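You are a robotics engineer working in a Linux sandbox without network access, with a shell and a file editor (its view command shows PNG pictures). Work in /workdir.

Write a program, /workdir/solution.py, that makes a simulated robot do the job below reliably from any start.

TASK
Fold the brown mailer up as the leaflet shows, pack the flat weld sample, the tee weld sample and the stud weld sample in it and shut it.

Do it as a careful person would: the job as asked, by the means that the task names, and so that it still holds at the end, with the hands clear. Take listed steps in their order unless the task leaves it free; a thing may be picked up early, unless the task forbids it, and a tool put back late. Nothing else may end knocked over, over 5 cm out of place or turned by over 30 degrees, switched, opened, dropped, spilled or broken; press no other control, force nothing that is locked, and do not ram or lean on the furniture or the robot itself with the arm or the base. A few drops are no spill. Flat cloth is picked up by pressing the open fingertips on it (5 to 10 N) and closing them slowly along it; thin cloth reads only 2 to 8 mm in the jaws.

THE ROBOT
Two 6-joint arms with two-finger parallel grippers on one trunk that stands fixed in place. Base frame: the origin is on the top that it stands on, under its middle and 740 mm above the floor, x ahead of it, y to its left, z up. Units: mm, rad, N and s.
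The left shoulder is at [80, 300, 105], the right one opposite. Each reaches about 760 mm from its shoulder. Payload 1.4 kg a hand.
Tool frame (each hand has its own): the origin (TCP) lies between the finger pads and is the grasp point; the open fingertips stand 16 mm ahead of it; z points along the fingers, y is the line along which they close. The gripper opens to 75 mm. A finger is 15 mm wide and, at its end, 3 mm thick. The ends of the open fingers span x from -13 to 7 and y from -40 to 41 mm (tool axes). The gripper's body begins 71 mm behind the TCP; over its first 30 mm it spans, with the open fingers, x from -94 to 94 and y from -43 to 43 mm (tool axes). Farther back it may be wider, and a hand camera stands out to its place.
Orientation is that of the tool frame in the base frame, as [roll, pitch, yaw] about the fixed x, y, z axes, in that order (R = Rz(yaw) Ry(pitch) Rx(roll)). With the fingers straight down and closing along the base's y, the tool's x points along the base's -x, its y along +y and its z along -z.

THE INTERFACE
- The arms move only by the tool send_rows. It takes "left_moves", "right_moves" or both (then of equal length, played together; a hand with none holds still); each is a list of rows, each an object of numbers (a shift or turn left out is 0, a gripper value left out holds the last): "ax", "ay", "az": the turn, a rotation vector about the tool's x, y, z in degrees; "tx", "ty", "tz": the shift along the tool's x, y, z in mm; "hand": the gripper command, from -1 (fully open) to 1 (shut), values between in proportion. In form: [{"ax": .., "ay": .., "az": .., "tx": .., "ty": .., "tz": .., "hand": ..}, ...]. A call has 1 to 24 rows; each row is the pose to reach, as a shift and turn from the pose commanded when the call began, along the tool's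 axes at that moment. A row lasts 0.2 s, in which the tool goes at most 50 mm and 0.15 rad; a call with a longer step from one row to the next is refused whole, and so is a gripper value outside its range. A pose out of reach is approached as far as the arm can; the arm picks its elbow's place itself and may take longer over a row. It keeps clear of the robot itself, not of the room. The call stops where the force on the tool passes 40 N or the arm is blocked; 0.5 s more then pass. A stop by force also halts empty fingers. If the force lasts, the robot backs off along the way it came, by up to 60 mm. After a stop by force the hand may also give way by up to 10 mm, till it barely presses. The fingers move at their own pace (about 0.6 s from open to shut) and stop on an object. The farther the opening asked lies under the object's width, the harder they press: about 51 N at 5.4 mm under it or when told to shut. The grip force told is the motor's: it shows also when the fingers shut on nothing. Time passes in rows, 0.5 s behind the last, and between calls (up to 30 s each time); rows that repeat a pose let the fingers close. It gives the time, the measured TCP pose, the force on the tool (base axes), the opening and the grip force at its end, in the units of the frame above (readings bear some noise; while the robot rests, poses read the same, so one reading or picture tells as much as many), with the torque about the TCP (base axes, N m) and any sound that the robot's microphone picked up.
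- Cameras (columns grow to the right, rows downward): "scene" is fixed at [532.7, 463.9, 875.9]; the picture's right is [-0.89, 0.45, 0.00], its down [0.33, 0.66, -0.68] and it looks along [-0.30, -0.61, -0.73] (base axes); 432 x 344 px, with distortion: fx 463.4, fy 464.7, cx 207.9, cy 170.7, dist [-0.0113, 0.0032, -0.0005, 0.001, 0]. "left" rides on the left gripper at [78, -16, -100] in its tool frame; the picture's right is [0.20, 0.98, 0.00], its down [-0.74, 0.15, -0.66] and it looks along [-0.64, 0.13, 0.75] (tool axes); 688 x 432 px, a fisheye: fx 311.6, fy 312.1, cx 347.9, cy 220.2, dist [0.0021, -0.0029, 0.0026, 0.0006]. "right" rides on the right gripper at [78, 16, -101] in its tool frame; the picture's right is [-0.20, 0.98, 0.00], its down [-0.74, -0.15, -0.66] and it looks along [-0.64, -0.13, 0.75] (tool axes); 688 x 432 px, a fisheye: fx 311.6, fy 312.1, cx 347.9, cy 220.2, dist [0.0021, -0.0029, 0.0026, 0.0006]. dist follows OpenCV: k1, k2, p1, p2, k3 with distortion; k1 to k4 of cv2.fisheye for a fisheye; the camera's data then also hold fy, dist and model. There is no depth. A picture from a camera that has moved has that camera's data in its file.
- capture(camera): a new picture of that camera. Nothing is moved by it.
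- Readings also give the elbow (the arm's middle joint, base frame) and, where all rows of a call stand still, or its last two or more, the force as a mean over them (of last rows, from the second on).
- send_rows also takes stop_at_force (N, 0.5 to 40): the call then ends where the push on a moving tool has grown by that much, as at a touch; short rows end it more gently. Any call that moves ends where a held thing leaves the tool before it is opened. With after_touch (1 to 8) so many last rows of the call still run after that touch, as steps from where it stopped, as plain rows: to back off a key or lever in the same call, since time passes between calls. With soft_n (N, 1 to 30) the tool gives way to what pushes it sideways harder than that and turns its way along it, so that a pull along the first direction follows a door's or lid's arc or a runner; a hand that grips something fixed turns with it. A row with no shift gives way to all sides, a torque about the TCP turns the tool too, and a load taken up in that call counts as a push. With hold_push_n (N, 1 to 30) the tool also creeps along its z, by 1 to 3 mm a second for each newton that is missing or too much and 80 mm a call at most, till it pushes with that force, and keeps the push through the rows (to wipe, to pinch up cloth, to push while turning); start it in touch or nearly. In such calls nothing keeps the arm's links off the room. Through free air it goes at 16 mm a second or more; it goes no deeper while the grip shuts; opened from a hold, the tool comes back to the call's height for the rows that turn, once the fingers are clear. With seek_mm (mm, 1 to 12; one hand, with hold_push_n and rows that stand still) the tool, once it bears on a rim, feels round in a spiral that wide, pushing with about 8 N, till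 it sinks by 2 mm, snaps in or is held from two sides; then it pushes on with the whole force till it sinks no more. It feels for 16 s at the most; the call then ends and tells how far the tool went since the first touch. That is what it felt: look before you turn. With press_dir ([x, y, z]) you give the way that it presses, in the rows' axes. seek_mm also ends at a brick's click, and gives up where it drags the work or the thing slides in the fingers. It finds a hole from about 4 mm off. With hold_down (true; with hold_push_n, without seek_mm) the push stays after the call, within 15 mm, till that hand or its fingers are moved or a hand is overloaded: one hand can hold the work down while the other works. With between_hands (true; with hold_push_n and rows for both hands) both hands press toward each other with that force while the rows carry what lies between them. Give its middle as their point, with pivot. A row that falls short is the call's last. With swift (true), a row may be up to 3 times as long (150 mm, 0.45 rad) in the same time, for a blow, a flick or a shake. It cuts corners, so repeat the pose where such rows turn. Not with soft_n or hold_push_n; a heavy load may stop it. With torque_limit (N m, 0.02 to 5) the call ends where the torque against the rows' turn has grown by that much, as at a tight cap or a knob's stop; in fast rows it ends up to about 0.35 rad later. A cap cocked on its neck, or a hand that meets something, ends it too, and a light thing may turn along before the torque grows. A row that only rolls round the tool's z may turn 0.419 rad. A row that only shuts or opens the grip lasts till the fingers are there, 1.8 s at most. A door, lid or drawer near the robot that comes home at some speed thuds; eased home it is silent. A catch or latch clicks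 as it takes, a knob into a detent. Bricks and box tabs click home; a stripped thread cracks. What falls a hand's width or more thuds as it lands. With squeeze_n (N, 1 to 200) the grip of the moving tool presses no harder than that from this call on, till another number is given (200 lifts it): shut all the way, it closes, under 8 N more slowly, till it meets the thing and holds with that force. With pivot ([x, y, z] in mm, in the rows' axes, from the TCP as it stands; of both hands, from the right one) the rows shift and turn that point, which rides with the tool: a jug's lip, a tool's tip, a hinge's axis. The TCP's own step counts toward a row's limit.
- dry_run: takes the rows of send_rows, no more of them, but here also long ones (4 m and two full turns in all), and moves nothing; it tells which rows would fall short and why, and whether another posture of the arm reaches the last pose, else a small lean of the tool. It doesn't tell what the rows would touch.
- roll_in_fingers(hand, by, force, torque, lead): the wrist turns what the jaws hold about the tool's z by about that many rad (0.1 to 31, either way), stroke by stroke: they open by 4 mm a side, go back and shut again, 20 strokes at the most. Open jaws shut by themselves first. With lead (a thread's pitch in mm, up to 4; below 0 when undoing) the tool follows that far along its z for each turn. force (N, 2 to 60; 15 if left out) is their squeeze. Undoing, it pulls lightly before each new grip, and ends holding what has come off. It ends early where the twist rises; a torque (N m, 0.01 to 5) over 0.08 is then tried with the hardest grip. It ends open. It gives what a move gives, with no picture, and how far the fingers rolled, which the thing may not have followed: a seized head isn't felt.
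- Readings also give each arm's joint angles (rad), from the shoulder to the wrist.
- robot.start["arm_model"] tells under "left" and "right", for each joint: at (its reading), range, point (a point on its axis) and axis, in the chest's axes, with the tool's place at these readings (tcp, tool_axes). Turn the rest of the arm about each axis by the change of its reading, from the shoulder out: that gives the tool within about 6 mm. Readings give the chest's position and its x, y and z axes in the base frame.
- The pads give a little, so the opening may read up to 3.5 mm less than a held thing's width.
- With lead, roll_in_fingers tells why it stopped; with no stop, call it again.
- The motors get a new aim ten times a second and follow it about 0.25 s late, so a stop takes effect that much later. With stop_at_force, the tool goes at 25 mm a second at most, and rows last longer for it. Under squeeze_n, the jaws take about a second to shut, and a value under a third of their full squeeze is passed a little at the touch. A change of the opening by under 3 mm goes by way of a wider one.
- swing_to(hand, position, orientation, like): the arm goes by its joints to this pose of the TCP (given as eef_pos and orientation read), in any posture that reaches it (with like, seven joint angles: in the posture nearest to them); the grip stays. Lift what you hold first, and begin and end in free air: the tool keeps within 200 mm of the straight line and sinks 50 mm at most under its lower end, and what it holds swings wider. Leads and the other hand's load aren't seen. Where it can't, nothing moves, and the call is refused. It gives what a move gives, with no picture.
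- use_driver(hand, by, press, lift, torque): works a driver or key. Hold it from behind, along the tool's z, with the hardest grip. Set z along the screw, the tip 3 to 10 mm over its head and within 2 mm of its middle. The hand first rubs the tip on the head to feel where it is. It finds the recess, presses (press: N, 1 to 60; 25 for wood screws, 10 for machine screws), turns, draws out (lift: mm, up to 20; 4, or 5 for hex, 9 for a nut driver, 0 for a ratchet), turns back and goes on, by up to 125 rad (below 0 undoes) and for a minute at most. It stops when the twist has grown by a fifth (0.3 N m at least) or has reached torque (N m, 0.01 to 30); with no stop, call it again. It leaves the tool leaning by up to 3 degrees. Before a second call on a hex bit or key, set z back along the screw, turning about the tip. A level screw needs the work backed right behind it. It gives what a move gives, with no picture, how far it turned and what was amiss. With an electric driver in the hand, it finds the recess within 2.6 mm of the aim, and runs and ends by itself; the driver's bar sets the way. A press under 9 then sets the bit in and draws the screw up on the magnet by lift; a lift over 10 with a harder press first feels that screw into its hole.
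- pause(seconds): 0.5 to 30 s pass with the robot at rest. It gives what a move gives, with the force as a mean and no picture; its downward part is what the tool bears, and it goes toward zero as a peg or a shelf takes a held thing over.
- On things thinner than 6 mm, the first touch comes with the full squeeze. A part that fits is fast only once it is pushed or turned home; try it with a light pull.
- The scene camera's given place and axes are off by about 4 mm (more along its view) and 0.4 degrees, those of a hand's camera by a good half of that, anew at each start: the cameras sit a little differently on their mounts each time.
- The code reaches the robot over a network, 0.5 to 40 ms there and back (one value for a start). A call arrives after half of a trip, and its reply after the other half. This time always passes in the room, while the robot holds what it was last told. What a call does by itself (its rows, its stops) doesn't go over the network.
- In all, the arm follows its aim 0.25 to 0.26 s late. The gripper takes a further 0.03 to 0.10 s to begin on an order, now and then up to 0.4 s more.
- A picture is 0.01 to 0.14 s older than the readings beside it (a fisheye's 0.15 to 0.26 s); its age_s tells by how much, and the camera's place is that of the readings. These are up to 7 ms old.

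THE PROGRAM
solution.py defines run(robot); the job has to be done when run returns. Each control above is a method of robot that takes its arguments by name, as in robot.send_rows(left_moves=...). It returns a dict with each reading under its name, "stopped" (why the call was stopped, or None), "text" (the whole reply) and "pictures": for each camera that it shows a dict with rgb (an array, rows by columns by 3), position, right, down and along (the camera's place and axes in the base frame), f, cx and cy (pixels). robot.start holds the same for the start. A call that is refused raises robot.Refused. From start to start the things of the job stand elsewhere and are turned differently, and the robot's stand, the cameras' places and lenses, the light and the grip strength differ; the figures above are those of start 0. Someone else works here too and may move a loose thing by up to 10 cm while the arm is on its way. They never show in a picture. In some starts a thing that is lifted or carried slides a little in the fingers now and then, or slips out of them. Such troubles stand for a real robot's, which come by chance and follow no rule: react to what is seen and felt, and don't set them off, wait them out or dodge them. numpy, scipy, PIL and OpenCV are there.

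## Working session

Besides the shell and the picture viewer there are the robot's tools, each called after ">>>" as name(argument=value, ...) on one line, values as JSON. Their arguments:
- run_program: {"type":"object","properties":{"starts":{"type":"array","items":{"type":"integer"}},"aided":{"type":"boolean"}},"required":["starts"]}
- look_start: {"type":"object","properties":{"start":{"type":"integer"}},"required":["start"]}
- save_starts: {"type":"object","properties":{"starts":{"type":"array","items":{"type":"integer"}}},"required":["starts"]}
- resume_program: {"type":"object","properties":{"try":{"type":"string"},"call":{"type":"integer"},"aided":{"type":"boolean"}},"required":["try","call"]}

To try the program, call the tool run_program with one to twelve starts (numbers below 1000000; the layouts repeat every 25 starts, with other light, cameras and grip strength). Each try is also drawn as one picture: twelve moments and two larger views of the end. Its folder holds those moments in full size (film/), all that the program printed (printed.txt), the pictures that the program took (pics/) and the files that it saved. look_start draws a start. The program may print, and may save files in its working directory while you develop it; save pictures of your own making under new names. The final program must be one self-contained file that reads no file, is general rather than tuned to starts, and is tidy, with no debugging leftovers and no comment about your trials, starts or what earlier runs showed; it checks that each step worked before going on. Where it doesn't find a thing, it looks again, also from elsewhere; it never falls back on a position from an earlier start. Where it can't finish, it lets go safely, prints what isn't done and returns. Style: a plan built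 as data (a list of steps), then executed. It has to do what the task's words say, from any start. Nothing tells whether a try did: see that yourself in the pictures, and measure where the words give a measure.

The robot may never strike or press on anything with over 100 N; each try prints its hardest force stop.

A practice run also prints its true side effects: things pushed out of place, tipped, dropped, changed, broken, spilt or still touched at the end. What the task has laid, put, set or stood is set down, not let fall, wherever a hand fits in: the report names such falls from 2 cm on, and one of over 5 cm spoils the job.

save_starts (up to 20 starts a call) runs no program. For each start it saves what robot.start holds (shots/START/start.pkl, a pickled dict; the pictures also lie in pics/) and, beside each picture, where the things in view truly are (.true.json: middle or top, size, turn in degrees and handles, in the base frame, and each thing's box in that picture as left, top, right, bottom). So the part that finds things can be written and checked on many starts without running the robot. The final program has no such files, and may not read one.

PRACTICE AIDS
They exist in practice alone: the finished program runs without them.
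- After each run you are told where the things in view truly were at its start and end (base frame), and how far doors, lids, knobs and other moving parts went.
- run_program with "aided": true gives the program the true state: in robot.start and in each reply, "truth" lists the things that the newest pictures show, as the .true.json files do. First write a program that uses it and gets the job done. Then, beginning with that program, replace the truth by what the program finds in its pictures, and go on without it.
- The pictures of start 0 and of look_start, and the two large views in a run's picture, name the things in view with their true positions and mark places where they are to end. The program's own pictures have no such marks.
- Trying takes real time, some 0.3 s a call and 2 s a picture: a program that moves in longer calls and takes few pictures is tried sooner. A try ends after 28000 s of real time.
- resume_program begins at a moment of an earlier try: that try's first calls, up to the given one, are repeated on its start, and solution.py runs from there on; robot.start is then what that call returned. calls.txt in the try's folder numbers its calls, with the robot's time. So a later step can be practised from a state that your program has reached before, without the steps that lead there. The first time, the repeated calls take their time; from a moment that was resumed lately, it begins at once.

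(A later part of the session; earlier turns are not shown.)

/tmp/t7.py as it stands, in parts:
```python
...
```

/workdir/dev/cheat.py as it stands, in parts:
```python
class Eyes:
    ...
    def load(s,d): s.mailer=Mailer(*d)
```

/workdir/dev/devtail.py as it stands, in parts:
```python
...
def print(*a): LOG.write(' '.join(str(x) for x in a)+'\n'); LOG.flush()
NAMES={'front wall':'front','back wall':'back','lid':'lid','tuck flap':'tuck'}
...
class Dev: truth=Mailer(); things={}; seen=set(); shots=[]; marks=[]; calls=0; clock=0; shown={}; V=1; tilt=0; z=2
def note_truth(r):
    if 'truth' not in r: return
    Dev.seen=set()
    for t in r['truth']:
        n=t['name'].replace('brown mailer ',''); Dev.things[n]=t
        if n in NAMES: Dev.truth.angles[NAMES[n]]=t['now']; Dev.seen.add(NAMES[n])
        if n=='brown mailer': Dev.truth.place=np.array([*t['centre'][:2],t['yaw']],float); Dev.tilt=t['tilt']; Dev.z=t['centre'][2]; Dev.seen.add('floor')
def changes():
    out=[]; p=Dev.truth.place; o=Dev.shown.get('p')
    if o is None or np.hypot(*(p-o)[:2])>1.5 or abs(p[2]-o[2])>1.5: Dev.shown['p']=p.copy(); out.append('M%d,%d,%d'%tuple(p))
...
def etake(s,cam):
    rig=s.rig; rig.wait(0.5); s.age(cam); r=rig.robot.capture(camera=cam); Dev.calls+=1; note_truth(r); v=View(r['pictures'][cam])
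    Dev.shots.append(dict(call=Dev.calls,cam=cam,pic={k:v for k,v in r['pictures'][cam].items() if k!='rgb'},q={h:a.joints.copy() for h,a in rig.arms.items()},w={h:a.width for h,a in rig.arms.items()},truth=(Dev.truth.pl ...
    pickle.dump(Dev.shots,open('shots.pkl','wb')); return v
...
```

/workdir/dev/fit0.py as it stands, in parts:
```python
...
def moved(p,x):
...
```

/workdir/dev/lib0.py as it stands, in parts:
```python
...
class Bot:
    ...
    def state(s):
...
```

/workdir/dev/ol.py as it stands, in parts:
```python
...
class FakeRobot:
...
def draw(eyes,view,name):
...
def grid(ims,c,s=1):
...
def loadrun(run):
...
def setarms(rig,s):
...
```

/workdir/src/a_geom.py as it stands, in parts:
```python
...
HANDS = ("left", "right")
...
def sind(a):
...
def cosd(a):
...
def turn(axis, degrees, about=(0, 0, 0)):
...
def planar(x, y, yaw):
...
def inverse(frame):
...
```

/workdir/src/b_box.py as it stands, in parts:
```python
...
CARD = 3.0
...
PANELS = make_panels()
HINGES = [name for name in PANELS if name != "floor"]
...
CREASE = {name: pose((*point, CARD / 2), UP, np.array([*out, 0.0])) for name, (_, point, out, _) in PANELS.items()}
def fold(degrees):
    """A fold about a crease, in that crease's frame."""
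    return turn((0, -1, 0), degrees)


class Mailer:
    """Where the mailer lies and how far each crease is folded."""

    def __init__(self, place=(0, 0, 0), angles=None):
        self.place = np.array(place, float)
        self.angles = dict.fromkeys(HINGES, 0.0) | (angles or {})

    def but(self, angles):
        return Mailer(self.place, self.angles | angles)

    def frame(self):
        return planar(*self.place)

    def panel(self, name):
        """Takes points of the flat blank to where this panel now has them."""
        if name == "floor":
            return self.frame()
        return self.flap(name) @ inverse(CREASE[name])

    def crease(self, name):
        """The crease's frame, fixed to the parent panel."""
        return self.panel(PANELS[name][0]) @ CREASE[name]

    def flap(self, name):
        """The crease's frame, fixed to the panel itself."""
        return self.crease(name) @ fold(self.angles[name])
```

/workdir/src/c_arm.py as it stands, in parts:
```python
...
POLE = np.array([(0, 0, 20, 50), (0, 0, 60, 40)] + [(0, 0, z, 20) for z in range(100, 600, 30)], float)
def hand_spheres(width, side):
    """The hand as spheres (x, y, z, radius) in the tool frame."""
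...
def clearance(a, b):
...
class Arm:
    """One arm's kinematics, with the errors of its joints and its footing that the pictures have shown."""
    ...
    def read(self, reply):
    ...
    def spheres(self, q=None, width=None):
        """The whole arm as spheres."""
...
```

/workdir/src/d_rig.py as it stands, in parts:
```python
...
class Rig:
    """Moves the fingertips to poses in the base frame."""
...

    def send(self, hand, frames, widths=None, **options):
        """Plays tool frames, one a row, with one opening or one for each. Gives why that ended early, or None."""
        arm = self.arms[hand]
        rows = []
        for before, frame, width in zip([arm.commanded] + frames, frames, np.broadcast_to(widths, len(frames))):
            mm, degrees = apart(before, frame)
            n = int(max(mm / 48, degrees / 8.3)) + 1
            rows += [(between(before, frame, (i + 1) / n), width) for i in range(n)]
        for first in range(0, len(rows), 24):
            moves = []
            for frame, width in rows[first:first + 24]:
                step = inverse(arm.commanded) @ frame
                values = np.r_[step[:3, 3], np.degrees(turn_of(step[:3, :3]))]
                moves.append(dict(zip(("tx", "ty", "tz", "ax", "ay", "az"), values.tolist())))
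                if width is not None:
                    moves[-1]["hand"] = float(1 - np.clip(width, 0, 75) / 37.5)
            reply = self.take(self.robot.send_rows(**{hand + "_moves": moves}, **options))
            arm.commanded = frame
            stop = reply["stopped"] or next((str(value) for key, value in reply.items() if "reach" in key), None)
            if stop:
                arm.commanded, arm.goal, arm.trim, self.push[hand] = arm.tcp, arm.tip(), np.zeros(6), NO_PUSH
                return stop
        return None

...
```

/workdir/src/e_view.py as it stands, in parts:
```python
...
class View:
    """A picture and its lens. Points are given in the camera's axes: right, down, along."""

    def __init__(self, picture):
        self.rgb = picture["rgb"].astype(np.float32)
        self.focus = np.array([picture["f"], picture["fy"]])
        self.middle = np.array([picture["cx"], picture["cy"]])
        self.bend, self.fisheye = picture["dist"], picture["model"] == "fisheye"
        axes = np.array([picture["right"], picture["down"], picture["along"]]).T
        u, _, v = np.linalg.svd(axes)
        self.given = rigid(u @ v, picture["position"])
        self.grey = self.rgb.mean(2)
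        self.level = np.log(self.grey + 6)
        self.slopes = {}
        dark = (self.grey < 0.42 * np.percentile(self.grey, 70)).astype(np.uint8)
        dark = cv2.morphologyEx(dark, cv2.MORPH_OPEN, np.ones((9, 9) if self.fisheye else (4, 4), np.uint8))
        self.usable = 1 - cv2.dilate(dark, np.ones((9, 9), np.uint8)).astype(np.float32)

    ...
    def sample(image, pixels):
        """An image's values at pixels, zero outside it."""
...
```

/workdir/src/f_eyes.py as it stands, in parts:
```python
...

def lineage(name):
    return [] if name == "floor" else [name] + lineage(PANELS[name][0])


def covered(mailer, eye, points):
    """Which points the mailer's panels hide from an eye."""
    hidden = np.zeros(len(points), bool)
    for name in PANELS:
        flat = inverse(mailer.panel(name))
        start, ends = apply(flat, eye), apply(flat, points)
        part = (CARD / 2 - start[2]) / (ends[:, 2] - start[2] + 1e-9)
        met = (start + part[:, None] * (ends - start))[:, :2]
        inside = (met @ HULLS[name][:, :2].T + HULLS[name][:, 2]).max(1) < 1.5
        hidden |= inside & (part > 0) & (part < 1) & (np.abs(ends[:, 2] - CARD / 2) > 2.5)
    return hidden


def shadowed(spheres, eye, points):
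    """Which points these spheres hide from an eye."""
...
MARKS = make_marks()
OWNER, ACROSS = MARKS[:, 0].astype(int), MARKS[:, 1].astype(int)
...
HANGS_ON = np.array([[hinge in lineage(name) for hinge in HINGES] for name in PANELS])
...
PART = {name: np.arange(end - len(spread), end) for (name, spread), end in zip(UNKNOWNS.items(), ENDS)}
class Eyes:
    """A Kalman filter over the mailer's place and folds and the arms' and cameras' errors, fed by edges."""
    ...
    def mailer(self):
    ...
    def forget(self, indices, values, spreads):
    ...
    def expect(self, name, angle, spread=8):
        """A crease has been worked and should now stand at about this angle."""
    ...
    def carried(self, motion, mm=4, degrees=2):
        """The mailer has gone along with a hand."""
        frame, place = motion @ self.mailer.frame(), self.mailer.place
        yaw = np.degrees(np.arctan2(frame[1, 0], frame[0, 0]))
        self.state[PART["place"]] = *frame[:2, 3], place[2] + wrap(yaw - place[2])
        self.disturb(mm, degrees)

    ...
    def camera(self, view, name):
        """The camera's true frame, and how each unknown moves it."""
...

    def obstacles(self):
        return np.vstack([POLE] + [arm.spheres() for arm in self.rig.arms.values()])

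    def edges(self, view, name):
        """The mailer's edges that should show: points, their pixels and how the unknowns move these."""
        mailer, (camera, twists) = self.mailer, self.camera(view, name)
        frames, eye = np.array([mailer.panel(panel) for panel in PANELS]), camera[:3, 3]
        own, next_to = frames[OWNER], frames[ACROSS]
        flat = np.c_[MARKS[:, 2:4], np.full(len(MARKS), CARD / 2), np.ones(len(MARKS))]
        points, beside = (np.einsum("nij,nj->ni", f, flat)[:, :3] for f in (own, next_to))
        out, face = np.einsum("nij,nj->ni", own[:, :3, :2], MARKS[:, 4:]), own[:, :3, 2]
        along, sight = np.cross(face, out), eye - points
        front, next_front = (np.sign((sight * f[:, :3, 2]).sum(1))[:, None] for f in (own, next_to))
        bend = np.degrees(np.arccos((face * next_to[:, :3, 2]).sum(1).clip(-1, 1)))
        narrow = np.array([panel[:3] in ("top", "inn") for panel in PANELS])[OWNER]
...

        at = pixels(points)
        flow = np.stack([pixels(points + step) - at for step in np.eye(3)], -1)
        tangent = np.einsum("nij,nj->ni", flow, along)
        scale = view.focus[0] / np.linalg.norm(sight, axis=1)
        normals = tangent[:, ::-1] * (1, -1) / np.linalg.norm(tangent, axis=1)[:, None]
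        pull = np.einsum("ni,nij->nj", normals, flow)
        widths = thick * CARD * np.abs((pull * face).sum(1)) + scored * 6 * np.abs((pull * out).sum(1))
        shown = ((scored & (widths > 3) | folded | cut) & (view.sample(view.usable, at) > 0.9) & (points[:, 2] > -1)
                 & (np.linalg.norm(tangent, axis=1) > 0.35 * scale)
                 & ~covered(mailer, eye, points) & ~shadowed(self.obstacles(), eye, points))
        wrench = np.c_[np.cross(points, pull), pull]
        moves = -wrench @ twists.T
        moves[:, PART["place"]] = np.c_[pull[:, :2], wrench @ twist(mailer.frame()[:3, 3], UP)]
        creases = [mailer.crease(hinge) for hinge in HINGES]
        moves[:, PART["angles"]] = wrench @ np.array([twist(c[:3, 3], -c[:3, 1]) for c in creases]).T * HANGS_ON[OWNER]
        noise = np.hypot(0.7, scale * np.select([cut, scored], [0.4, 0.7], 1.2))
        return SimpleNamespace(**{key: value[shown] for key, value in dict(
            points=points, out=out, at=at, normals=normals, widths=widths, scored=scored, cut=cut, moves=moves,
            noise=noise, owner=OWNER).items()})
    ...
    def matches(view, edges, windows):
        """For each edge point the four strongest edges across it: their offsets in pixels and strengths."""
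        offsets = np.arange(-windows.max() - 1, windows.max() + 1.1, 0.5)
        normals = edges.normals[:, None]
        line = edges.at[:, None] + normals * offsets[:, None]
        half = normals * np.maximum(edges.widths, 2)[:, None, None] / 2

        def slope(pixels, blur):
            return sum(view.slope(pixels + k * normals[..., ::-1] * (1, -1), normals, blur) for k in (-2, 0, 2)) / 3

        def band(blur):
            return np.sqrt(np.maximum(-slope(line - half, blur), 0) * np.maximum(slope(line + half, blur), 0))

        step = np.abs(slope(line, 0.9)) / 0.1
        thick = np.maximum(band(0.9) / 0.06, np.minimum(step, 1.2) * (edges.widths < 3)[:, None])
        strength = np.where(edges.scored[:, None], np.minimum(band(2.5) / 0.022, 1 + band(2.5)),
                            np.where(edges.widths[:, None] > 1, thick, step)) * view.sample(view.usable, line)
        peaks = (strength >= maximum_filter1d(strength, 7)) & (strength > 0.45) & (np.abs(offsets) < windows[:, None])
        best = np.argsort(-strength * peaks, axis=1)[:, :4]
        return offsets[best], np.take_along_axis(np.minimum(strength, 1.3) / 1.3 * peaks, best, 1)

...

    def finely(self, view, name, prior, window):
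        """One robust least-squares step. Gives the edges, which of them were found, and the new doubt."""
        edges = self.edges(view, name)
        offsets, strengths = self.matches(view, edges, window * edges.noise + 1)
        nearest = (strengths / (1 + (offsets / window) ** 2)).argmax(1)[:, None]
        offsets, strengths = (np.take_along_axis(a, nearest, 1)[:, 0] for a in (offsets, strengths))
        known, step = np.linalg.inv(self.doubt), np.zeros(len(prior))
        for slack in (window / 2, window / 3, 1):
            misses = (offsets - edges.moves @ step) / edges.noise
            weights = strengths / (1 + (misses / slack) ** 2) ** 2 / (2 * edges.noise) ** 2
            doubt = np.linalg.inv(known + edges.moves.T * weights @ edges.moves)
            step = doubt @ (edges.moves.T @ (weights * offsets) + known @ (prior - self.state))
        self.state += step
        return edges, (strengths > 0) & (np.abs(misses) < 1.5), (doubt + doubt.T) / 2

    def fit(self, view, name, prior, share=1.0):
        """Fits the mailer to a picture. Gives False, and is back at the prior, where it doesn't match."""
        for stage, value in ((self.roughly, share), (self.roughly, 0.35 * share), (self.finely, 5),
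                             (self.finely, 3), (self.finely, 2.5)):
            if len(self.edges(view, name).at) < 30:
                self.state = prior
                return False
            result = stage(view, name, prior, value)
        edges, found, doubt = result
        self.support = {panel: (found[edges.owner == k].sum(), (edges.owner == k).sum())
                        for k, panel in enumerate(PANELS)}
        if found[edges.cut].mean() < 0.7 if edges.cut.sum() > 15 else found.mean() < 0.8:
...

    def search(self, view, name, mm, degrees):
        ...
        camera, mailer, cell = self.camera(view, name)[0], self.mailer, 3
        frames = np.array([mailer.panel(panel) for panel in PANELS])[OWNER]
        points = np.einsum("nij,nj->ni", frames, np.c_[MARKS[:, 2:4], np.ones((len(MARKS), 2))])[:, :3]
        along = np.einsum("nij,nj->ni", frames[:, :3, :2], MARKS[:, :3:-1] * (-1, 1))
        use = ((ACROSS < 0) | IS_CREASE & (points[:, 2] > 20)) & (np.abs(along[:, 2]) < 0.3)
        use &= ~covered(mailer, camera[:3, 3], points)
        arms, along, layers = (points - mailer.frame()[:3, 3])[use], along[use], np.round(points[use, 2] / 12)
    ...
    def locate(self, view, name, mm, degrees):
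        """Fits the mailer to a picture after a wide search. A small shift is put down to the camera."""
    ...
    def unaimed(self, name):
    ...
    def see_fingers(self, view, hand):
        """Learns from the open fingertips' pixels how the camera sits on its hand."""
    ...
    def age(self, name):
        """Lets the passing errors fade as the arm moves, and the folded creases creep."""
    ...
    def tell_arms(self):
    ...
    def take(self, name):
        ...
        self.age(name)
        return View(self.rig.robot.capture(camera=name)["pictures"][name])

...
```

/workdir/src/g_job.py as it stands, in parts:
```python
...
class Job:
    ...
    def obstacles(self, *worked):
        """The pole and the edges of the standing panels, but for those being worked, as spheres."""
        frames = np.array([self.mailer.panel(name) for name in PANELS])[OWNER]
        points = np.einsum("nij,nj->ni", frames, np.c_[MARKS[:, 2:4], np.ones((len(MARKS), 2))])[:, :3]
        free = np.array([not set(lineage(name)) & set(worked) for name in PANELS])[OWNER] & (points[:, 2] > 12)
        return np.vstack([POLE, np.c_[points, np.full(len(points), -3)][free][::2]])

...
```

```bash
cd /workdir; cat > /tmp/t8.py <<'E'
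exec(open('/workdir/dev/ol.py').read())
D=pickle.load(open(glob.glob('/workdir/runs/029*/dry.pkl')[0],'rb')); arm=Arm(FakeRobot(3).start,'left')
import collections
print(collections.Counter(('body' in t,'every' in t) for _,_,t in D))
n=len(hand_spheres(75,1))
for lo in range(-50,70,10):
    s=[('body' in t) for q,c,t in D if lo<=c<lo+10 and ('body' in t or 'every' in t)]; print(lo,sum(s),len(s))
for q,c,t in D:
    if 'body' in t and c>12:
        S=arm.spheres(q,75); A=S[:n+2]; B=S[[-1,-2,-3,-5,-7]]; d=np.linalg.norm(A[:,None,:3]-B[None,:,:3],axis=2)-A[:,None,3]-B[None,:,3]; i,j=np.unravel_index(d.argmin(),d.shape)
        print('%.0f'%c,i,j,np.degrees(q),'pole %.0f'%clearance(S,POLE),t[78:130])
E
python3 /tmp/t8.py
```

```text
Counter({(False, True): 326, (True, False): 123, (False, False): 1})
-50 8 8
-40 11 11
-30 21 21
-20 29 30
-10 29 36
0 13 48
10 7 51
20 2 43
30 2 56
40 1 47
50 0 49
60 0 49
25 4 4 [ 71.3  17.7 123.3  80.5  87.4   6.1] pole 43  short by 55.0 mm and 0.209 rad; no clear posture re
12 4 1 [ 85.7 -16.8 140.9  61.   93.6  21.7] pole 37  short by 135.0 mm and 0.419 rad; no clear posture r
18 4 1 [-28.3 -47.8 133.5  68.   70.3  -8.6] pole 168  short by 4.0 mm and 0.017 rad; no clear posture rea
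18 4 1 [-30.5   3.6 131.8  71.5  32.2 -30.8] pole 211  short by 4.0 mm and 0.017 rad; no clear posture rea
15 34 1 [ 57.7  -3.8 131.   76.7  82.2  45.2] pole 92  short by 24.0 mm and 0.035 rad; no clear posture re
40 4 4 [ 92.3  12.2 120.4  79.   90.1  11. ] pole -17  short by 84.0 mm and 0.332 rad; another posture of 
37 25 1 [ 67.6   3.1 131.6  70.1 100.7  77.9] pole 50  short by 9.0 mm and 0.017 rad; no clear posture rea
21 4 4 [ 79.2  28.5 128.6  81.5 116.1  25.2] pole 32  short by 24.0 mm and 0.14 rad; no clear posture rea
13 4 1 [ 84.5 -12.9 134.7  63.2  83.9   1.9] pole 37  short by 99.0 mm and 0.384 rad; another posture of 
32 25 0 [ 20.1  10.8 153.9  40.6  33.5  30.4] pole 89  short by 19.0 mm and 0.052 rad; no clear posture re
17 4 1 [ 69.3 -34.7 132.2  69.5 103.1   2.6] pole 107  short by 18.0 mm and 0.07 rad; no clear posture rea
```

```bash
cd /workdir; cat > /tmp/t9.py <<'E'
exec(open('/workdir/dev/ol.py').read())
ims=[]
for run in('027_start7','027_start3'):
    st,S=loadrun(run); r=FakeRobot(st); rig=Rig(r); e=Eyes(rig); e.state[PART['place']]=300,0,0
    for h in HANDS: e.see_fingers(View(r.start['pictures'][h]),h)
    setarms(rig,S[0]); e.locate(View(S[0]['pic']),'scene',480,180)
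    for s in S[1:]:
        h=s['cam']; setarms(rig,s); v=View(s['pic']); e.age(h)
        for n,a in s['truth'][1].items(): e.expect(n,a,.5)
        if s['truth'][1]['front']>1: e.forget(PART['place'],s['truth'][0],[3,3,1])
        ok=not e.unaimed(h) and e.fit(v,h,e.state.copy()) or e.locate(v,h,120,30); e.tell_arms()
        print(s['call'],ok,e.mailer.place-s['truth'][0],{k:round(v) for k,v in s['truth'][1].items() if abs(v)>1})
        if s['truth'][1]['front']>40: ims+=[np.ascontiguousarray(v.rgb[...,::-1].astype(np.uint8)),draw(e,v,h)]
grid(ims,2)
E
python3 /tmp/t9.py | tail -22
```

```text
62 True [ 0.1  1.5 -0.4] {'front': 70}
67 True [ 0.5  0.9 -0.6] {'front': 70}
5 True [-0.  -1.5 -0. ] {}
8 True [ 0.2 -2.3 -0. ] {}
11 True [ 0.3 -0.2  0. ] {}
14 True [0.7 0.4 0.1] {}
19 True [ 0.6 -0.8  0.1] {}
22 True [ 1.  -0.7  0. ] {}
25 True [ 1.2 -0.9 -0. ] {}
29 True [ 0.7 -0.3  0.1] {}
38 True [ 0.8 -0.4  0.1] {}
43 True [ 0.9 -0.5  0. ] {}
48 True [ 0.8 -0.4  0.1] {}
58 True [ 0.9 -0.4  0.1] {}
63 True [ 0.9 -0.4  0.1] {}
67 True [ 1.1 -0.7  0.1] {}
78 True [-0.8 -0.5  0.4] {'front': 12}
88 True [ 0.4 -0.6 -0.2] {'front': 27}
95 True [ 0.3 -0.1  0.6] {'front': 28}
105 True [-0.1 -0.1  0.3] {'front': 89, 'front ear+': -15, 'back ear-': 1, 'front ear-': -15}
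108 True [-0.2  0.2  0.3] {'front': 89, 'front ear+': -15, 'back ear-': 1, 'front ear-': -15}
114 True [ 2.  -0.4 -0.1] {'front': 89, 'front ear+': -15, 'back ear-': 1, 'front ear-': -15}
```

View /tmp/m.png

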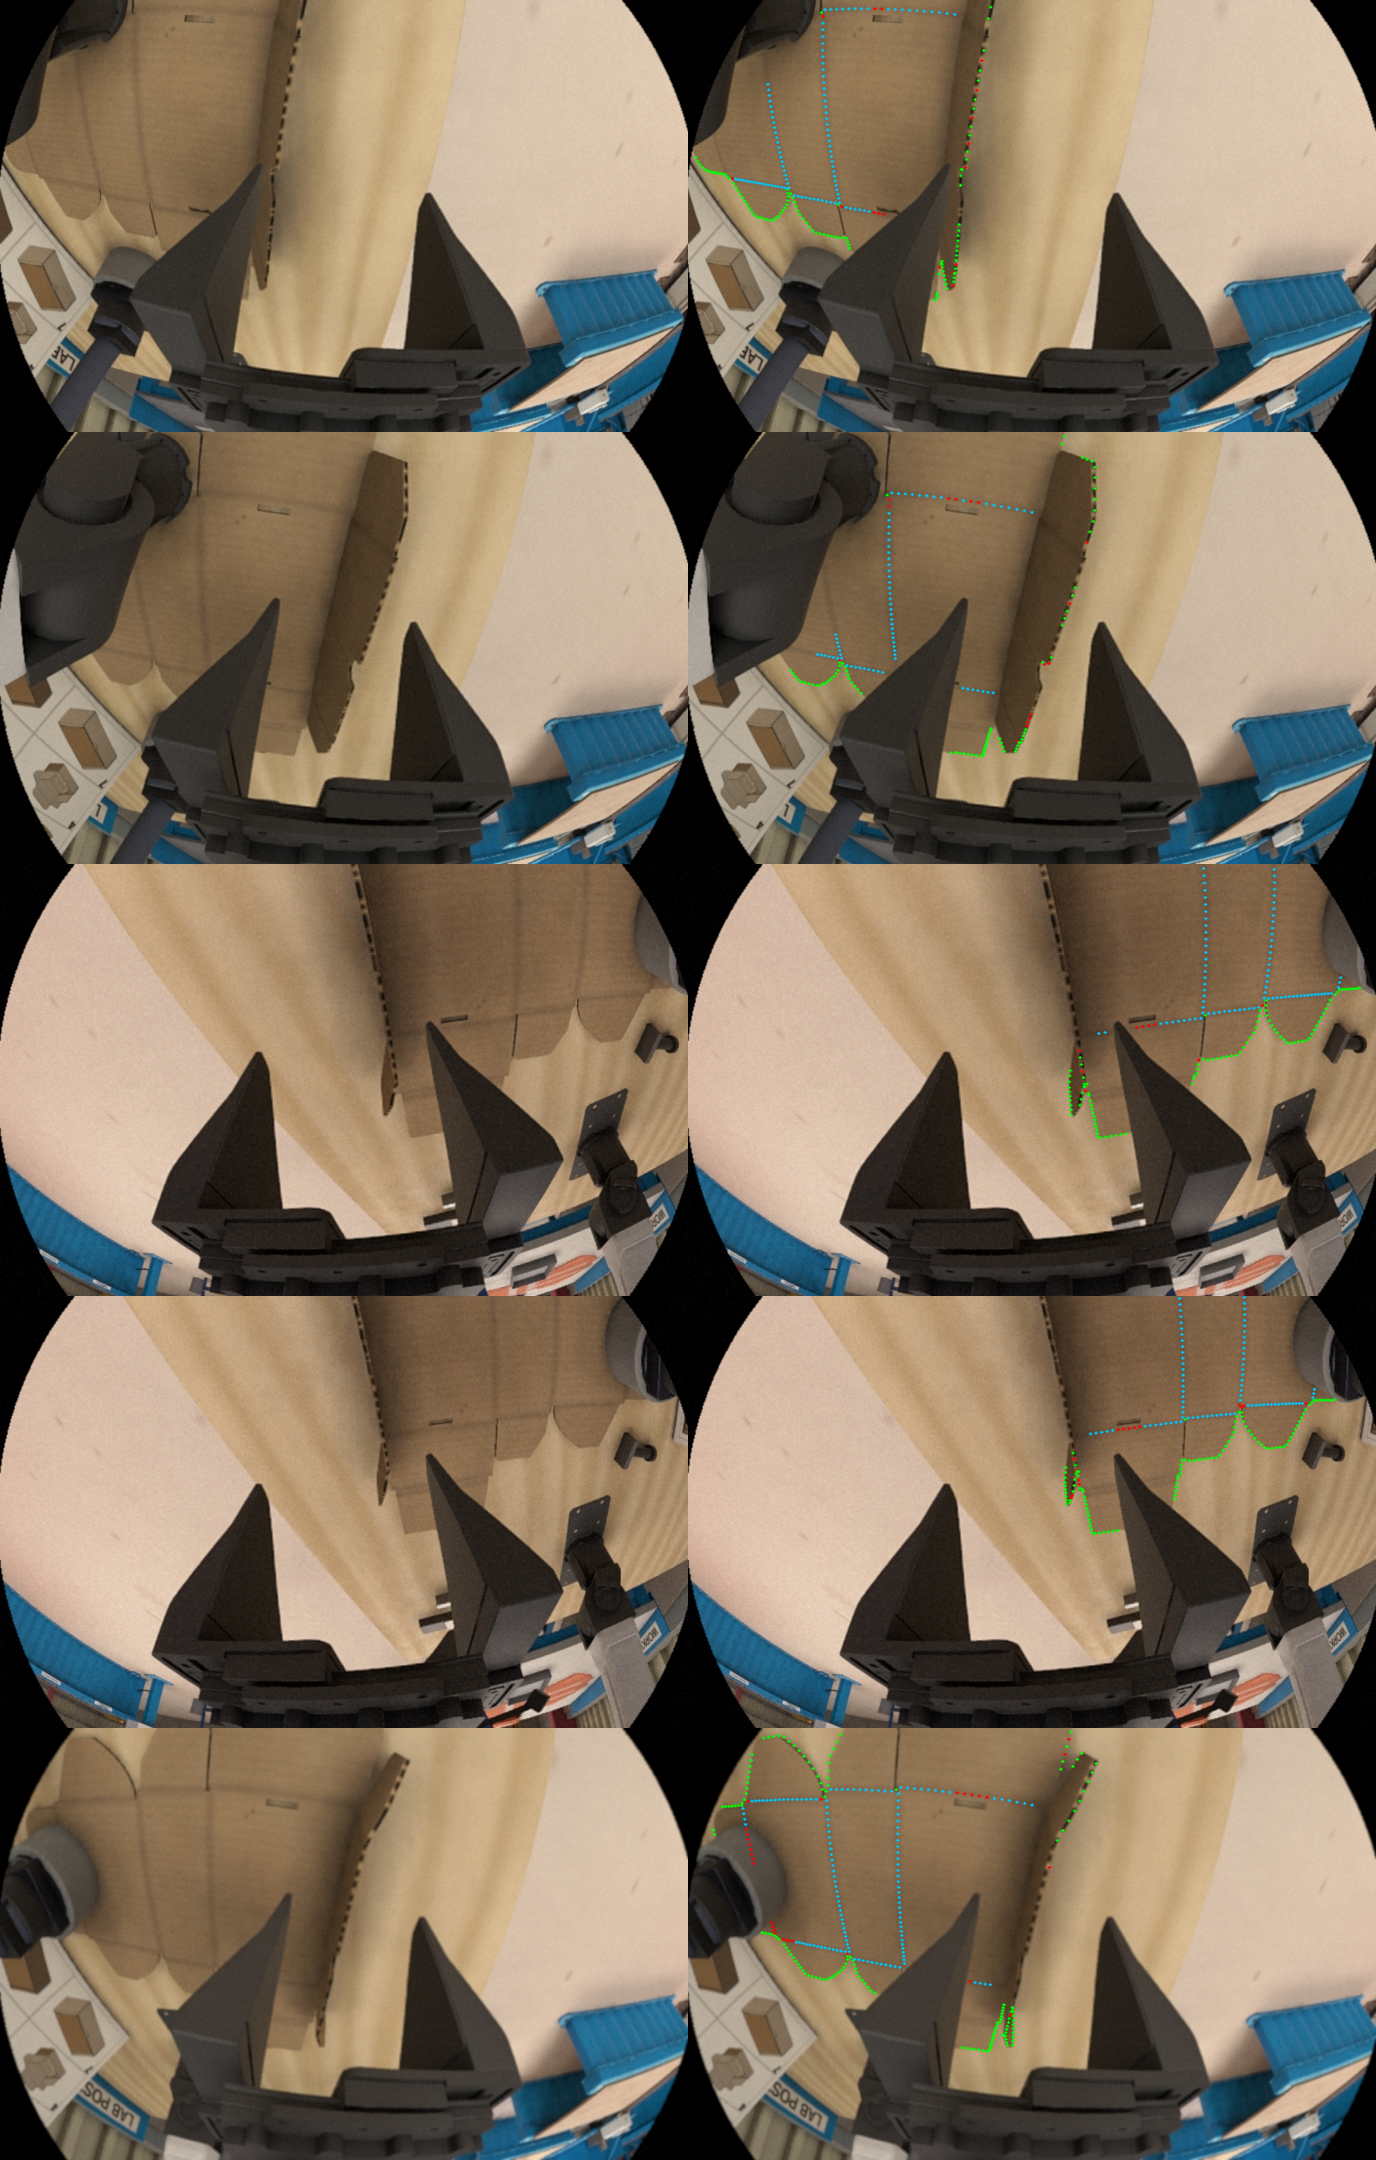

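```bash
cd /workdir; cat > /tmp/t10.py <<'E'
exec(open('/workdir/dev/ol.py').read())
ims=[]
for run,call,(x,y) in(('027_start7',67,(290,30)),('027_start3',105,(300,0)),('027_start3',114,(290,0))):
    st,S=loadrun(run); s=[s for s in S if s['call']==call][0]; v=View(s['pic'])
    im=s['pic']['rgb'][...,::-1]; ims.append(np.ascontiguousarray(im[y:y+220,x:x+150]))
    c=cv2.GaussianBlur(v.rgb,(0,0),2); ch=(c[...,0]-c[...,2])/(c[...,0]+c[...,2]+1)
    print(np.percentile(v.grey,70), 'hand',c[400,340],c[300,440],c[300,230])
grid(ims,3,3)
E
python3 /tmp/t10.py
```

```text
151.0 hand [47.6 43.5 38.4] [35.1 29.3 22.4] [47.5 42.4 35.6]
154.0 hand [41.6 34.8 30.4] [176.  146.9 112.9] [31.2 24.9 17.5]
154.33333 hand [56.8 54.3 51.7] [36.6 30.7 23.5] [63.6 57.1 50.1]
```

View /tmp/m.png

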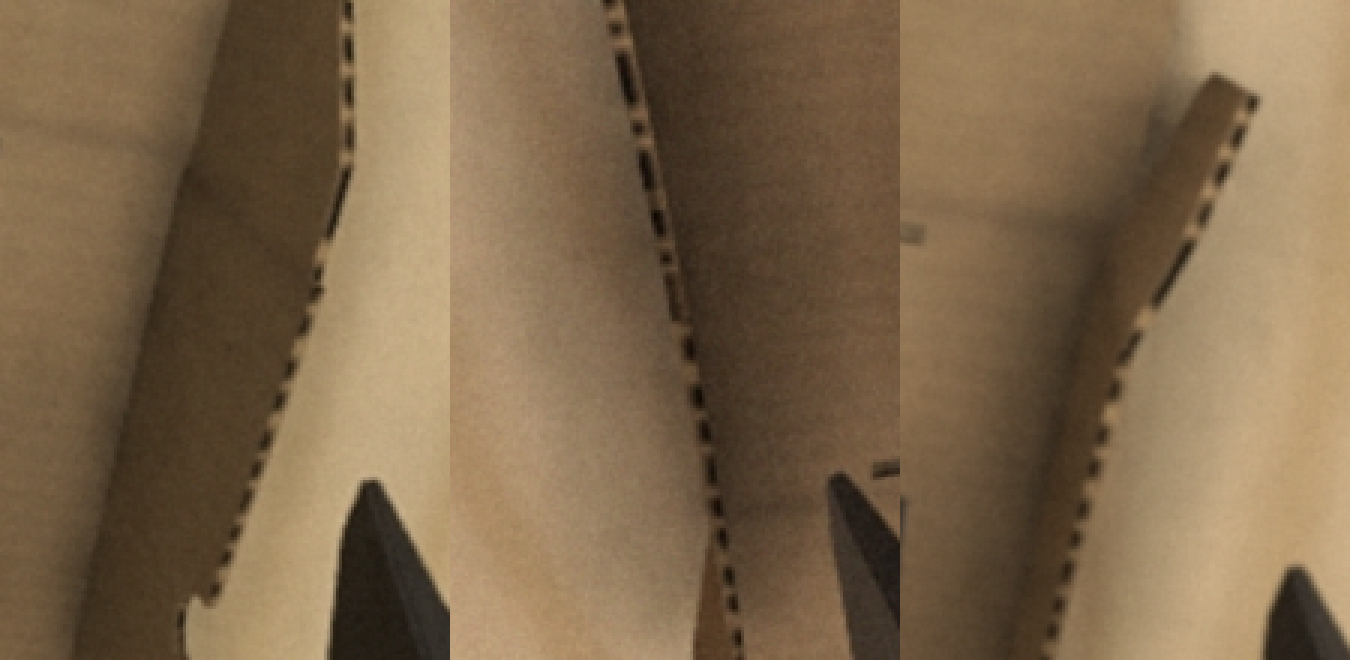

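```bash
cd /workdir; python3 - <<'E'
p='/workdir/src/e_view.py'; s=open(p).read()
s=s.replace('''        dark = (self.grey < 0.42 * np.percentile(self.grey, 70)).astype(np.uint8)
''','''        warmth = cv2.GaussianBlur(3 * self.rgb[..., 0] - 2 * self.rgb[..., 2], (0, 0), 1)
        dark = (warmth < 0.68 * np.percentile(self.grey, 70)).astype(np.uint8)
''')
open(p,'w').write(s)
p='/workdir/src/f_eyes.py'; s=open(p).read()
old=s[s.index("        def slope(pixels, blur):"):s.index("        peaks = (strength")]
new='''        tangents = normals[..., ::-1] * (1, -1)

        def slope(pixels, blur):
            return sum(view.slope(pixels + k * tangents, normals, blur) for k in (-2, 0, 2)) / 3

        def band(fall, rise):
            return np.sqrt(np.maximum(-fall, 0) * np.maximum(rise, 0))

        step = np.abs(slope(line, 0.9)) / 0.1
        score = band(slope(line - half, 2.5), slope(line + half, 2.5))
        flutes = np.sort([band(*(view.slope(line + side * 0.8 * half + k * tangents, normals, 0.9) for side in (-1, 1)))
                          for k in (-4, -2, 0, 2, 4)], axis=0)[-2] / np.where(edges.widths < 3, 0.07, 0.14)[:, None]
        thick = np.maximum(flutes, np.minimum(step, np.where(edges.widths < 3, 1.2, 0.5)[:, None]))
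        strength = np.where(edges.scored[:, None], np.minimum(score / 0.022, 1 + score),
                            np.where(edges.widths[:, None] > 1, thick, step)) * view.sample(view.usable, line)
'''
s=s.replace(old,new)
s=s.replace('''    def finely(self''','''    def swing(self, view, name, hinge, prior):
        """Tries a crease at all its likely angles and keeps the one that puts most edges on edges."""
        index, spread = PART["angles"][HINGES.index(hinge)], self.spread(hinge)
        loose = [k for k, h in enumerate(HINGES) if self.spread(h) > 4 and h not in lineage(hinge)]
        counted = HANGS_ON[:, HINGES.index(hinge)] & ~HANGS_ON[:, loose].any(1)
        best = []
        for angle in prior[index] + np.arange(-3.5 * spread, 3.5 * spread, 2.5):
            self.state[index] = angle
            edges = self.edges(view, name, counted)
            support = -((angle - prior[index]) / spread) ** 2 / 2
            if len(edges.at):
                offsets, strengths = self.matches(view, edges, 3 * edges.noise + 1)
                support += np.sum((strengths / (1 + (offsets / (2 * edges.noise[:, None])) ** 2)).max(1) - 0.3)
            best.append((support, angle))
        self.state[index] = max(best)[1]

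    def finely(self''')
s=s.replace('''    def edges(self, view, name):''','''    def edges(self, view, name, panels=np.ones(len(PANELS), bool)):''')
s=s.replace('''        shown = ((scored & (widths > 3) | folded | cut) & (view.sample(view.usable, at) > 0.9) & (points[:, 2] > -1)
                 & (np.linalg.norm(tangent, axis=1) > 0.35 * scale)
                 & ~covered(mailer, eye, points) & ~shadowed(self.obstacles(), eye, points))
''','''        shown = ((scored & (widths > 3) | folded | cut) & (view.sample(view.usable, at) > 0.9) & (points[:, 2] > -1)
                 & (np.linalg.norm(tangent, axis=1) > 0.35 * scale) & panels[OWNER])
        shown[shown] = ~covered(frames, eye, points[shown]) & ~shadowed(view.blockers, eye, points[shown])
''')
s=s.replace('''def covered(mailer, eye, points):
    """Which points the mailer's panels hide from an eye."""
    hidden = np.zeros(len(points), bool)
    for name in PANELS:
        flat = inverse(mailer.panel(name))
''','''def covered(frames, eye, points):
    """Which points the mailer's panels, in these frames, hide from an eye."""
    hidden = np.zeros(len(points), bool)
    for name, flat in zip(PANELS, np.linalg.inv(frames)):
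''')
s=s.replace("frames, eye = np.array([mailer.panel(panel) for panel in PANELS]), camera[:3, 3]","frames, eye = mailer.panels, camera[:3, 3]")
s=s.replace('''        frames = np.array([mailer.panel(panel) for panel in PANELS])[OWNER]
        points = np.einsum("nij,nj->ni", frames, np.c_[MARKS[:, 2:4], np.ones((len(MARKS), 2))])[:, :3]
        along = np.einsum("nij,nj->ni", frames[:, :3, :2],''','''        points = outline(mailer)
        along = np.einsum("nij,nj->ni", mailer.panels[OWNER, :3, :2],''')
s=s.replace("~covered(mailer, camera[:3, 3], points)","~covered(mailer.panels, camera[:3, 3], points)")
s=s.replace('''def lineage(name):''','''def outline(mailer):
    """Where the marks now are."""
    flat = np.c_[MARKS[:, 2:4], np.full(len(MARKS), CARD / 2), np.ones(len(MARKS))]
    return np.einsum("nij,nj->ni", mailer.panels[OWNER, :3], flat)


def lineage(name):''')
s=s.replace('''    def obstacles(self):
        return np.vstack([POLE] + [arm.spheres() for arm in self.rig.arms.values()])

''','')
s=s.replace('''        return View(self.rig.robot.capture(camera=name)["pictures"][name])''','''        return View(self.rig.robot.capture(camera=name)["pictures"][name], self.rig.spheres())''')
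s=s.replace('''            weights = strengths / (1 + (misses / slack) ** 2) ** 2 / (2 * edges.noise) ** 2
''','''            weights = strengths / (1 + (misses / slack) ** 2) ** 2
            share = np.bincount(edges.owner, np.abs(misses) + 9 * (strengths == 0) < 2 * slack)[edges.owner]
            weights *= (share > 0.45 * np.bincount(edges.owner)[edges.owner] + 2) / (2 * edges.noise) ** 2
''')
old=s[s.index("        for stage, value in ((self.roughly"):s.index("        self.support = {panel")]
new='''        loose = [hinge for hinge in HINGES if self.spread(hinge) > 4]
        stages = [(self.roughly, prior, share), (self.roughly, prior, 0.35 * share)]
        stages += [(self.swing, hinge, prior) for hinge in loose]
        for stage, *values in stages + [(self.finely, prior, window) for window in (5, 3, 2.5)]:
            if len(self.edges(view, name).at) < 30:
                self.state = prior
                return False
            result = stage(view, name, *values)
        edges, found, doubt = result
'''
s=s.replace(old,new)
open(p,'w').write(s)

p='/workdir/src/e_view.py'; s=open(p).read()
s=s.replace('''    def __init__(self, picture):
''','''    def __init__(self, picture, blockers=POLE):
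        self.blockers = blockers
''').replace('"""A picture and its lens. Points','"""A picture, its lens and the spheres that may block it. Points')
open(p,'w').write(s)

p='/workdir/src/b_box.py'; s=open(p).read()
old=s[s.index("class Mailer:"):]
new='''class Mailer:
    """Where the mailer lies and how far each crease is folded."""

    def __init__(self, place=(0, 0, 0), angles=None):
        self.place = np.array(place, float)
        self.angles = dict.fromkeys(HINGES, 0.0) | (angles or {})
        self.frame = planar(*self.place)
        self.moved = {"floor": self.frame}
        for name in HINGES:
            self.moved[name] = self.flap(name) @ inverse(CREASE[name])
        self.panels = np.array(list(self.moved.values()))  # from the flat blank to where each panel now is

    def but(self, angles):
        return Mailer(self.place, self.angles | angles)

    def crease(self, name):
        """The crease's frame, fixed to the parent panel."""
        return self.moved[PANELS[name][0]] @ CREASE[name]

    def flap(self, name):
        """The crease's frame, fixed to the panel itself."""
        return self.crease(name) @ fold(self.angles[name])
'''
s=s.replace(old,new)
s=s.replace('''    return turn((0, -1, 0), degrees)
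''','''    c, s = cosd(degrees), sind(degrees)
    return np.array([[c, 0, -s, 0], [0, 1, 0, 0], [s, 0, c, 0], [0, 0, 0, 1]])
''')
open(p,'w').write(s)
p='/workdir/src/g_job.py'; s=open(p).read()
s=s.replace('''        frames = np.array([self.mailer.panel(name) for name in PANELS])[OWNER]
        points = np.einsum("nij,nj->ni", frames, np.c_[MARKS[:, 2:4], np.ones((len(MARKS), 2))])[:, :3]
''','''        points = outline(self.mailer)
''')
open(p,'w').write(s)
p='/workdir/src/d_rig.py'; s=open(p).read()
s=s.replace('''    def send(self''','''    def spheres(self):
        return np.vstack([POLE] + [arm.spheres() for arm in self.arms.values()])

    def send(self''')
open(p,'w').write(s)
E
sed -i 's/\.frame()/.frame/g' src/*.py dev/devtail.py /tmp/t7.py
sed -i "s/v=View(r\['pictures'\]\[cam\])/v=View(r['pictures'][cam],rig.spheres())/" dev/devtail.py
python3 - <<'E'
p='/workdir/dev/devtail.py'; s=open(p).read()
s=s.replace("    for t in r['truth']:\n","    place,angles=Dev.truth.place,Dev.truth.angles\n    for t in r['truth']:\n")
s=s.replace("Dev.truth.angles[NAMES[n]]=t['now']","angles[NAMES[n]]=t['now']").replace("Dev.truth.place=np.array([*t['centre'][:2],t['yaw']],float)","place=np.array([*t['centre'][:2],t['yaw']],float)")
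s=s.replace("Dev.seen.add('floor')\n","Dev.seen.add('floor')\n    Dev.truth=Mailer(place,angles)\n")
open(p,'w').write(s)
E
cat > /tmp/t9.py <<'E'
exec(open('/workdir/dev/ol.py').read())
ims=[]; rng=np.random.default_rng(0)
for run in('027_start7','027_start3'):
    st,S=loadrun(run); r=FakeRobot(st); rig=Rig(r); e=Eyes(rig); e.state[PART['place']]=300,0,0
    for h in HANDS: e.see_fingers(View(r.start['pictures'][h]),h)
    setarms(rig,S[0]); e.locate(View(S[0]['pic'],rig.spheres()),'scene',480,180)
    for s in S[1:]:
        h=s['cam']; setarms(rig,s); v=View(s['pic'],rig.spheres()); e.age(h); T=s['truth'][1]
        if T['front']>1:
            e.forget(PART['place'],s['truth'][0]+rng.normal(0,[4,4,1.5]),[4,4,1.5]); e.expect('front',T['front']+rng.choice([-17,17]),10)
            if T['front']>60: e.expect('front ear+',-8,8); e.expect('front ear-',-8,8)
        t=time.time(); ok=not e.unaimed(h) and e.fit(v,h,e.state.copy()) or e.locate(v,h,120,30); e.tell_arms()
        print(s['call'],ok,'%d/%d'%tuple(np.sum(list(e.support.values()),0)),e.mailer.place-s['truth'][0],{k:(round(v),round(T[k]),round(e.spread(k),1)) for k,v in e.mailer.angles.items() if abs(v)>1},'%.1f'%(time.time()-t))
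        if T['front']>40: ims+=[draw(e,v,h)]
grid(ims[1:],2)
E
python3 /tmp/t9.py | grep -v '{}'
```

```text
41 True 274/292 [-0.4  2.7 -0.6] {'front': (11, 12, np.float64(1.0))} 0.3
52 True 260/281 [-1.3  2.4  0.3] {'front': (24, 25, np.float64(0.9))} 0.3
62 True 246/270 [ 0.3  1.6 -0.5] {'front': (70, 70, np.float64(0.5)), 'front ear+': (-8, 0, np.float64(8.0))} 0.5
67 True 239/255 [ 0.7 -0.6 -0.5] {'front': (70, 70, np.float64(0.5)), 'front ear-': (-1, 0, np.float64(0.9))} 0.5
78 True 219/233 [-1.4 -0.5  0.4] {'front': (11, 12, np.float64(1.2))} 0.3
88 True 214/234 [-0.1  0.4 -0.3] {'front': (26, 27, np.float64(1.1))} 0.3
95 True 215/239 [ 0.1 -0.6  0.5] {'front': (29, 28, np.float64(1.1))} 0.3
105 True 228/243 [-0.1 -0.8  0.2] {'front': (89, 89, np.float64(0.5)), 'front ear+': (-15, -15, np.float64(0.7)), 'front ear-': (-8, -15, np.float64(8.0))} 0.5
108 True 223/257 [-0.4 -0.2  0.3] {'front': (89, 89, np.float64(0.5)), 'front ear+': (-15, -15, np.float64(0.8)), 'front ear-': (-8, -15, np.float64(8.0))} 0.5
114 True 327/388 [2.3 0.3 0. ] {'front': (89, 89, np.float64(0.4)), 'front ear+': (-15, -15, np.float64(0.9)), 'front ear-': (-14, -15, np.float64(0.9))} 0.6
```

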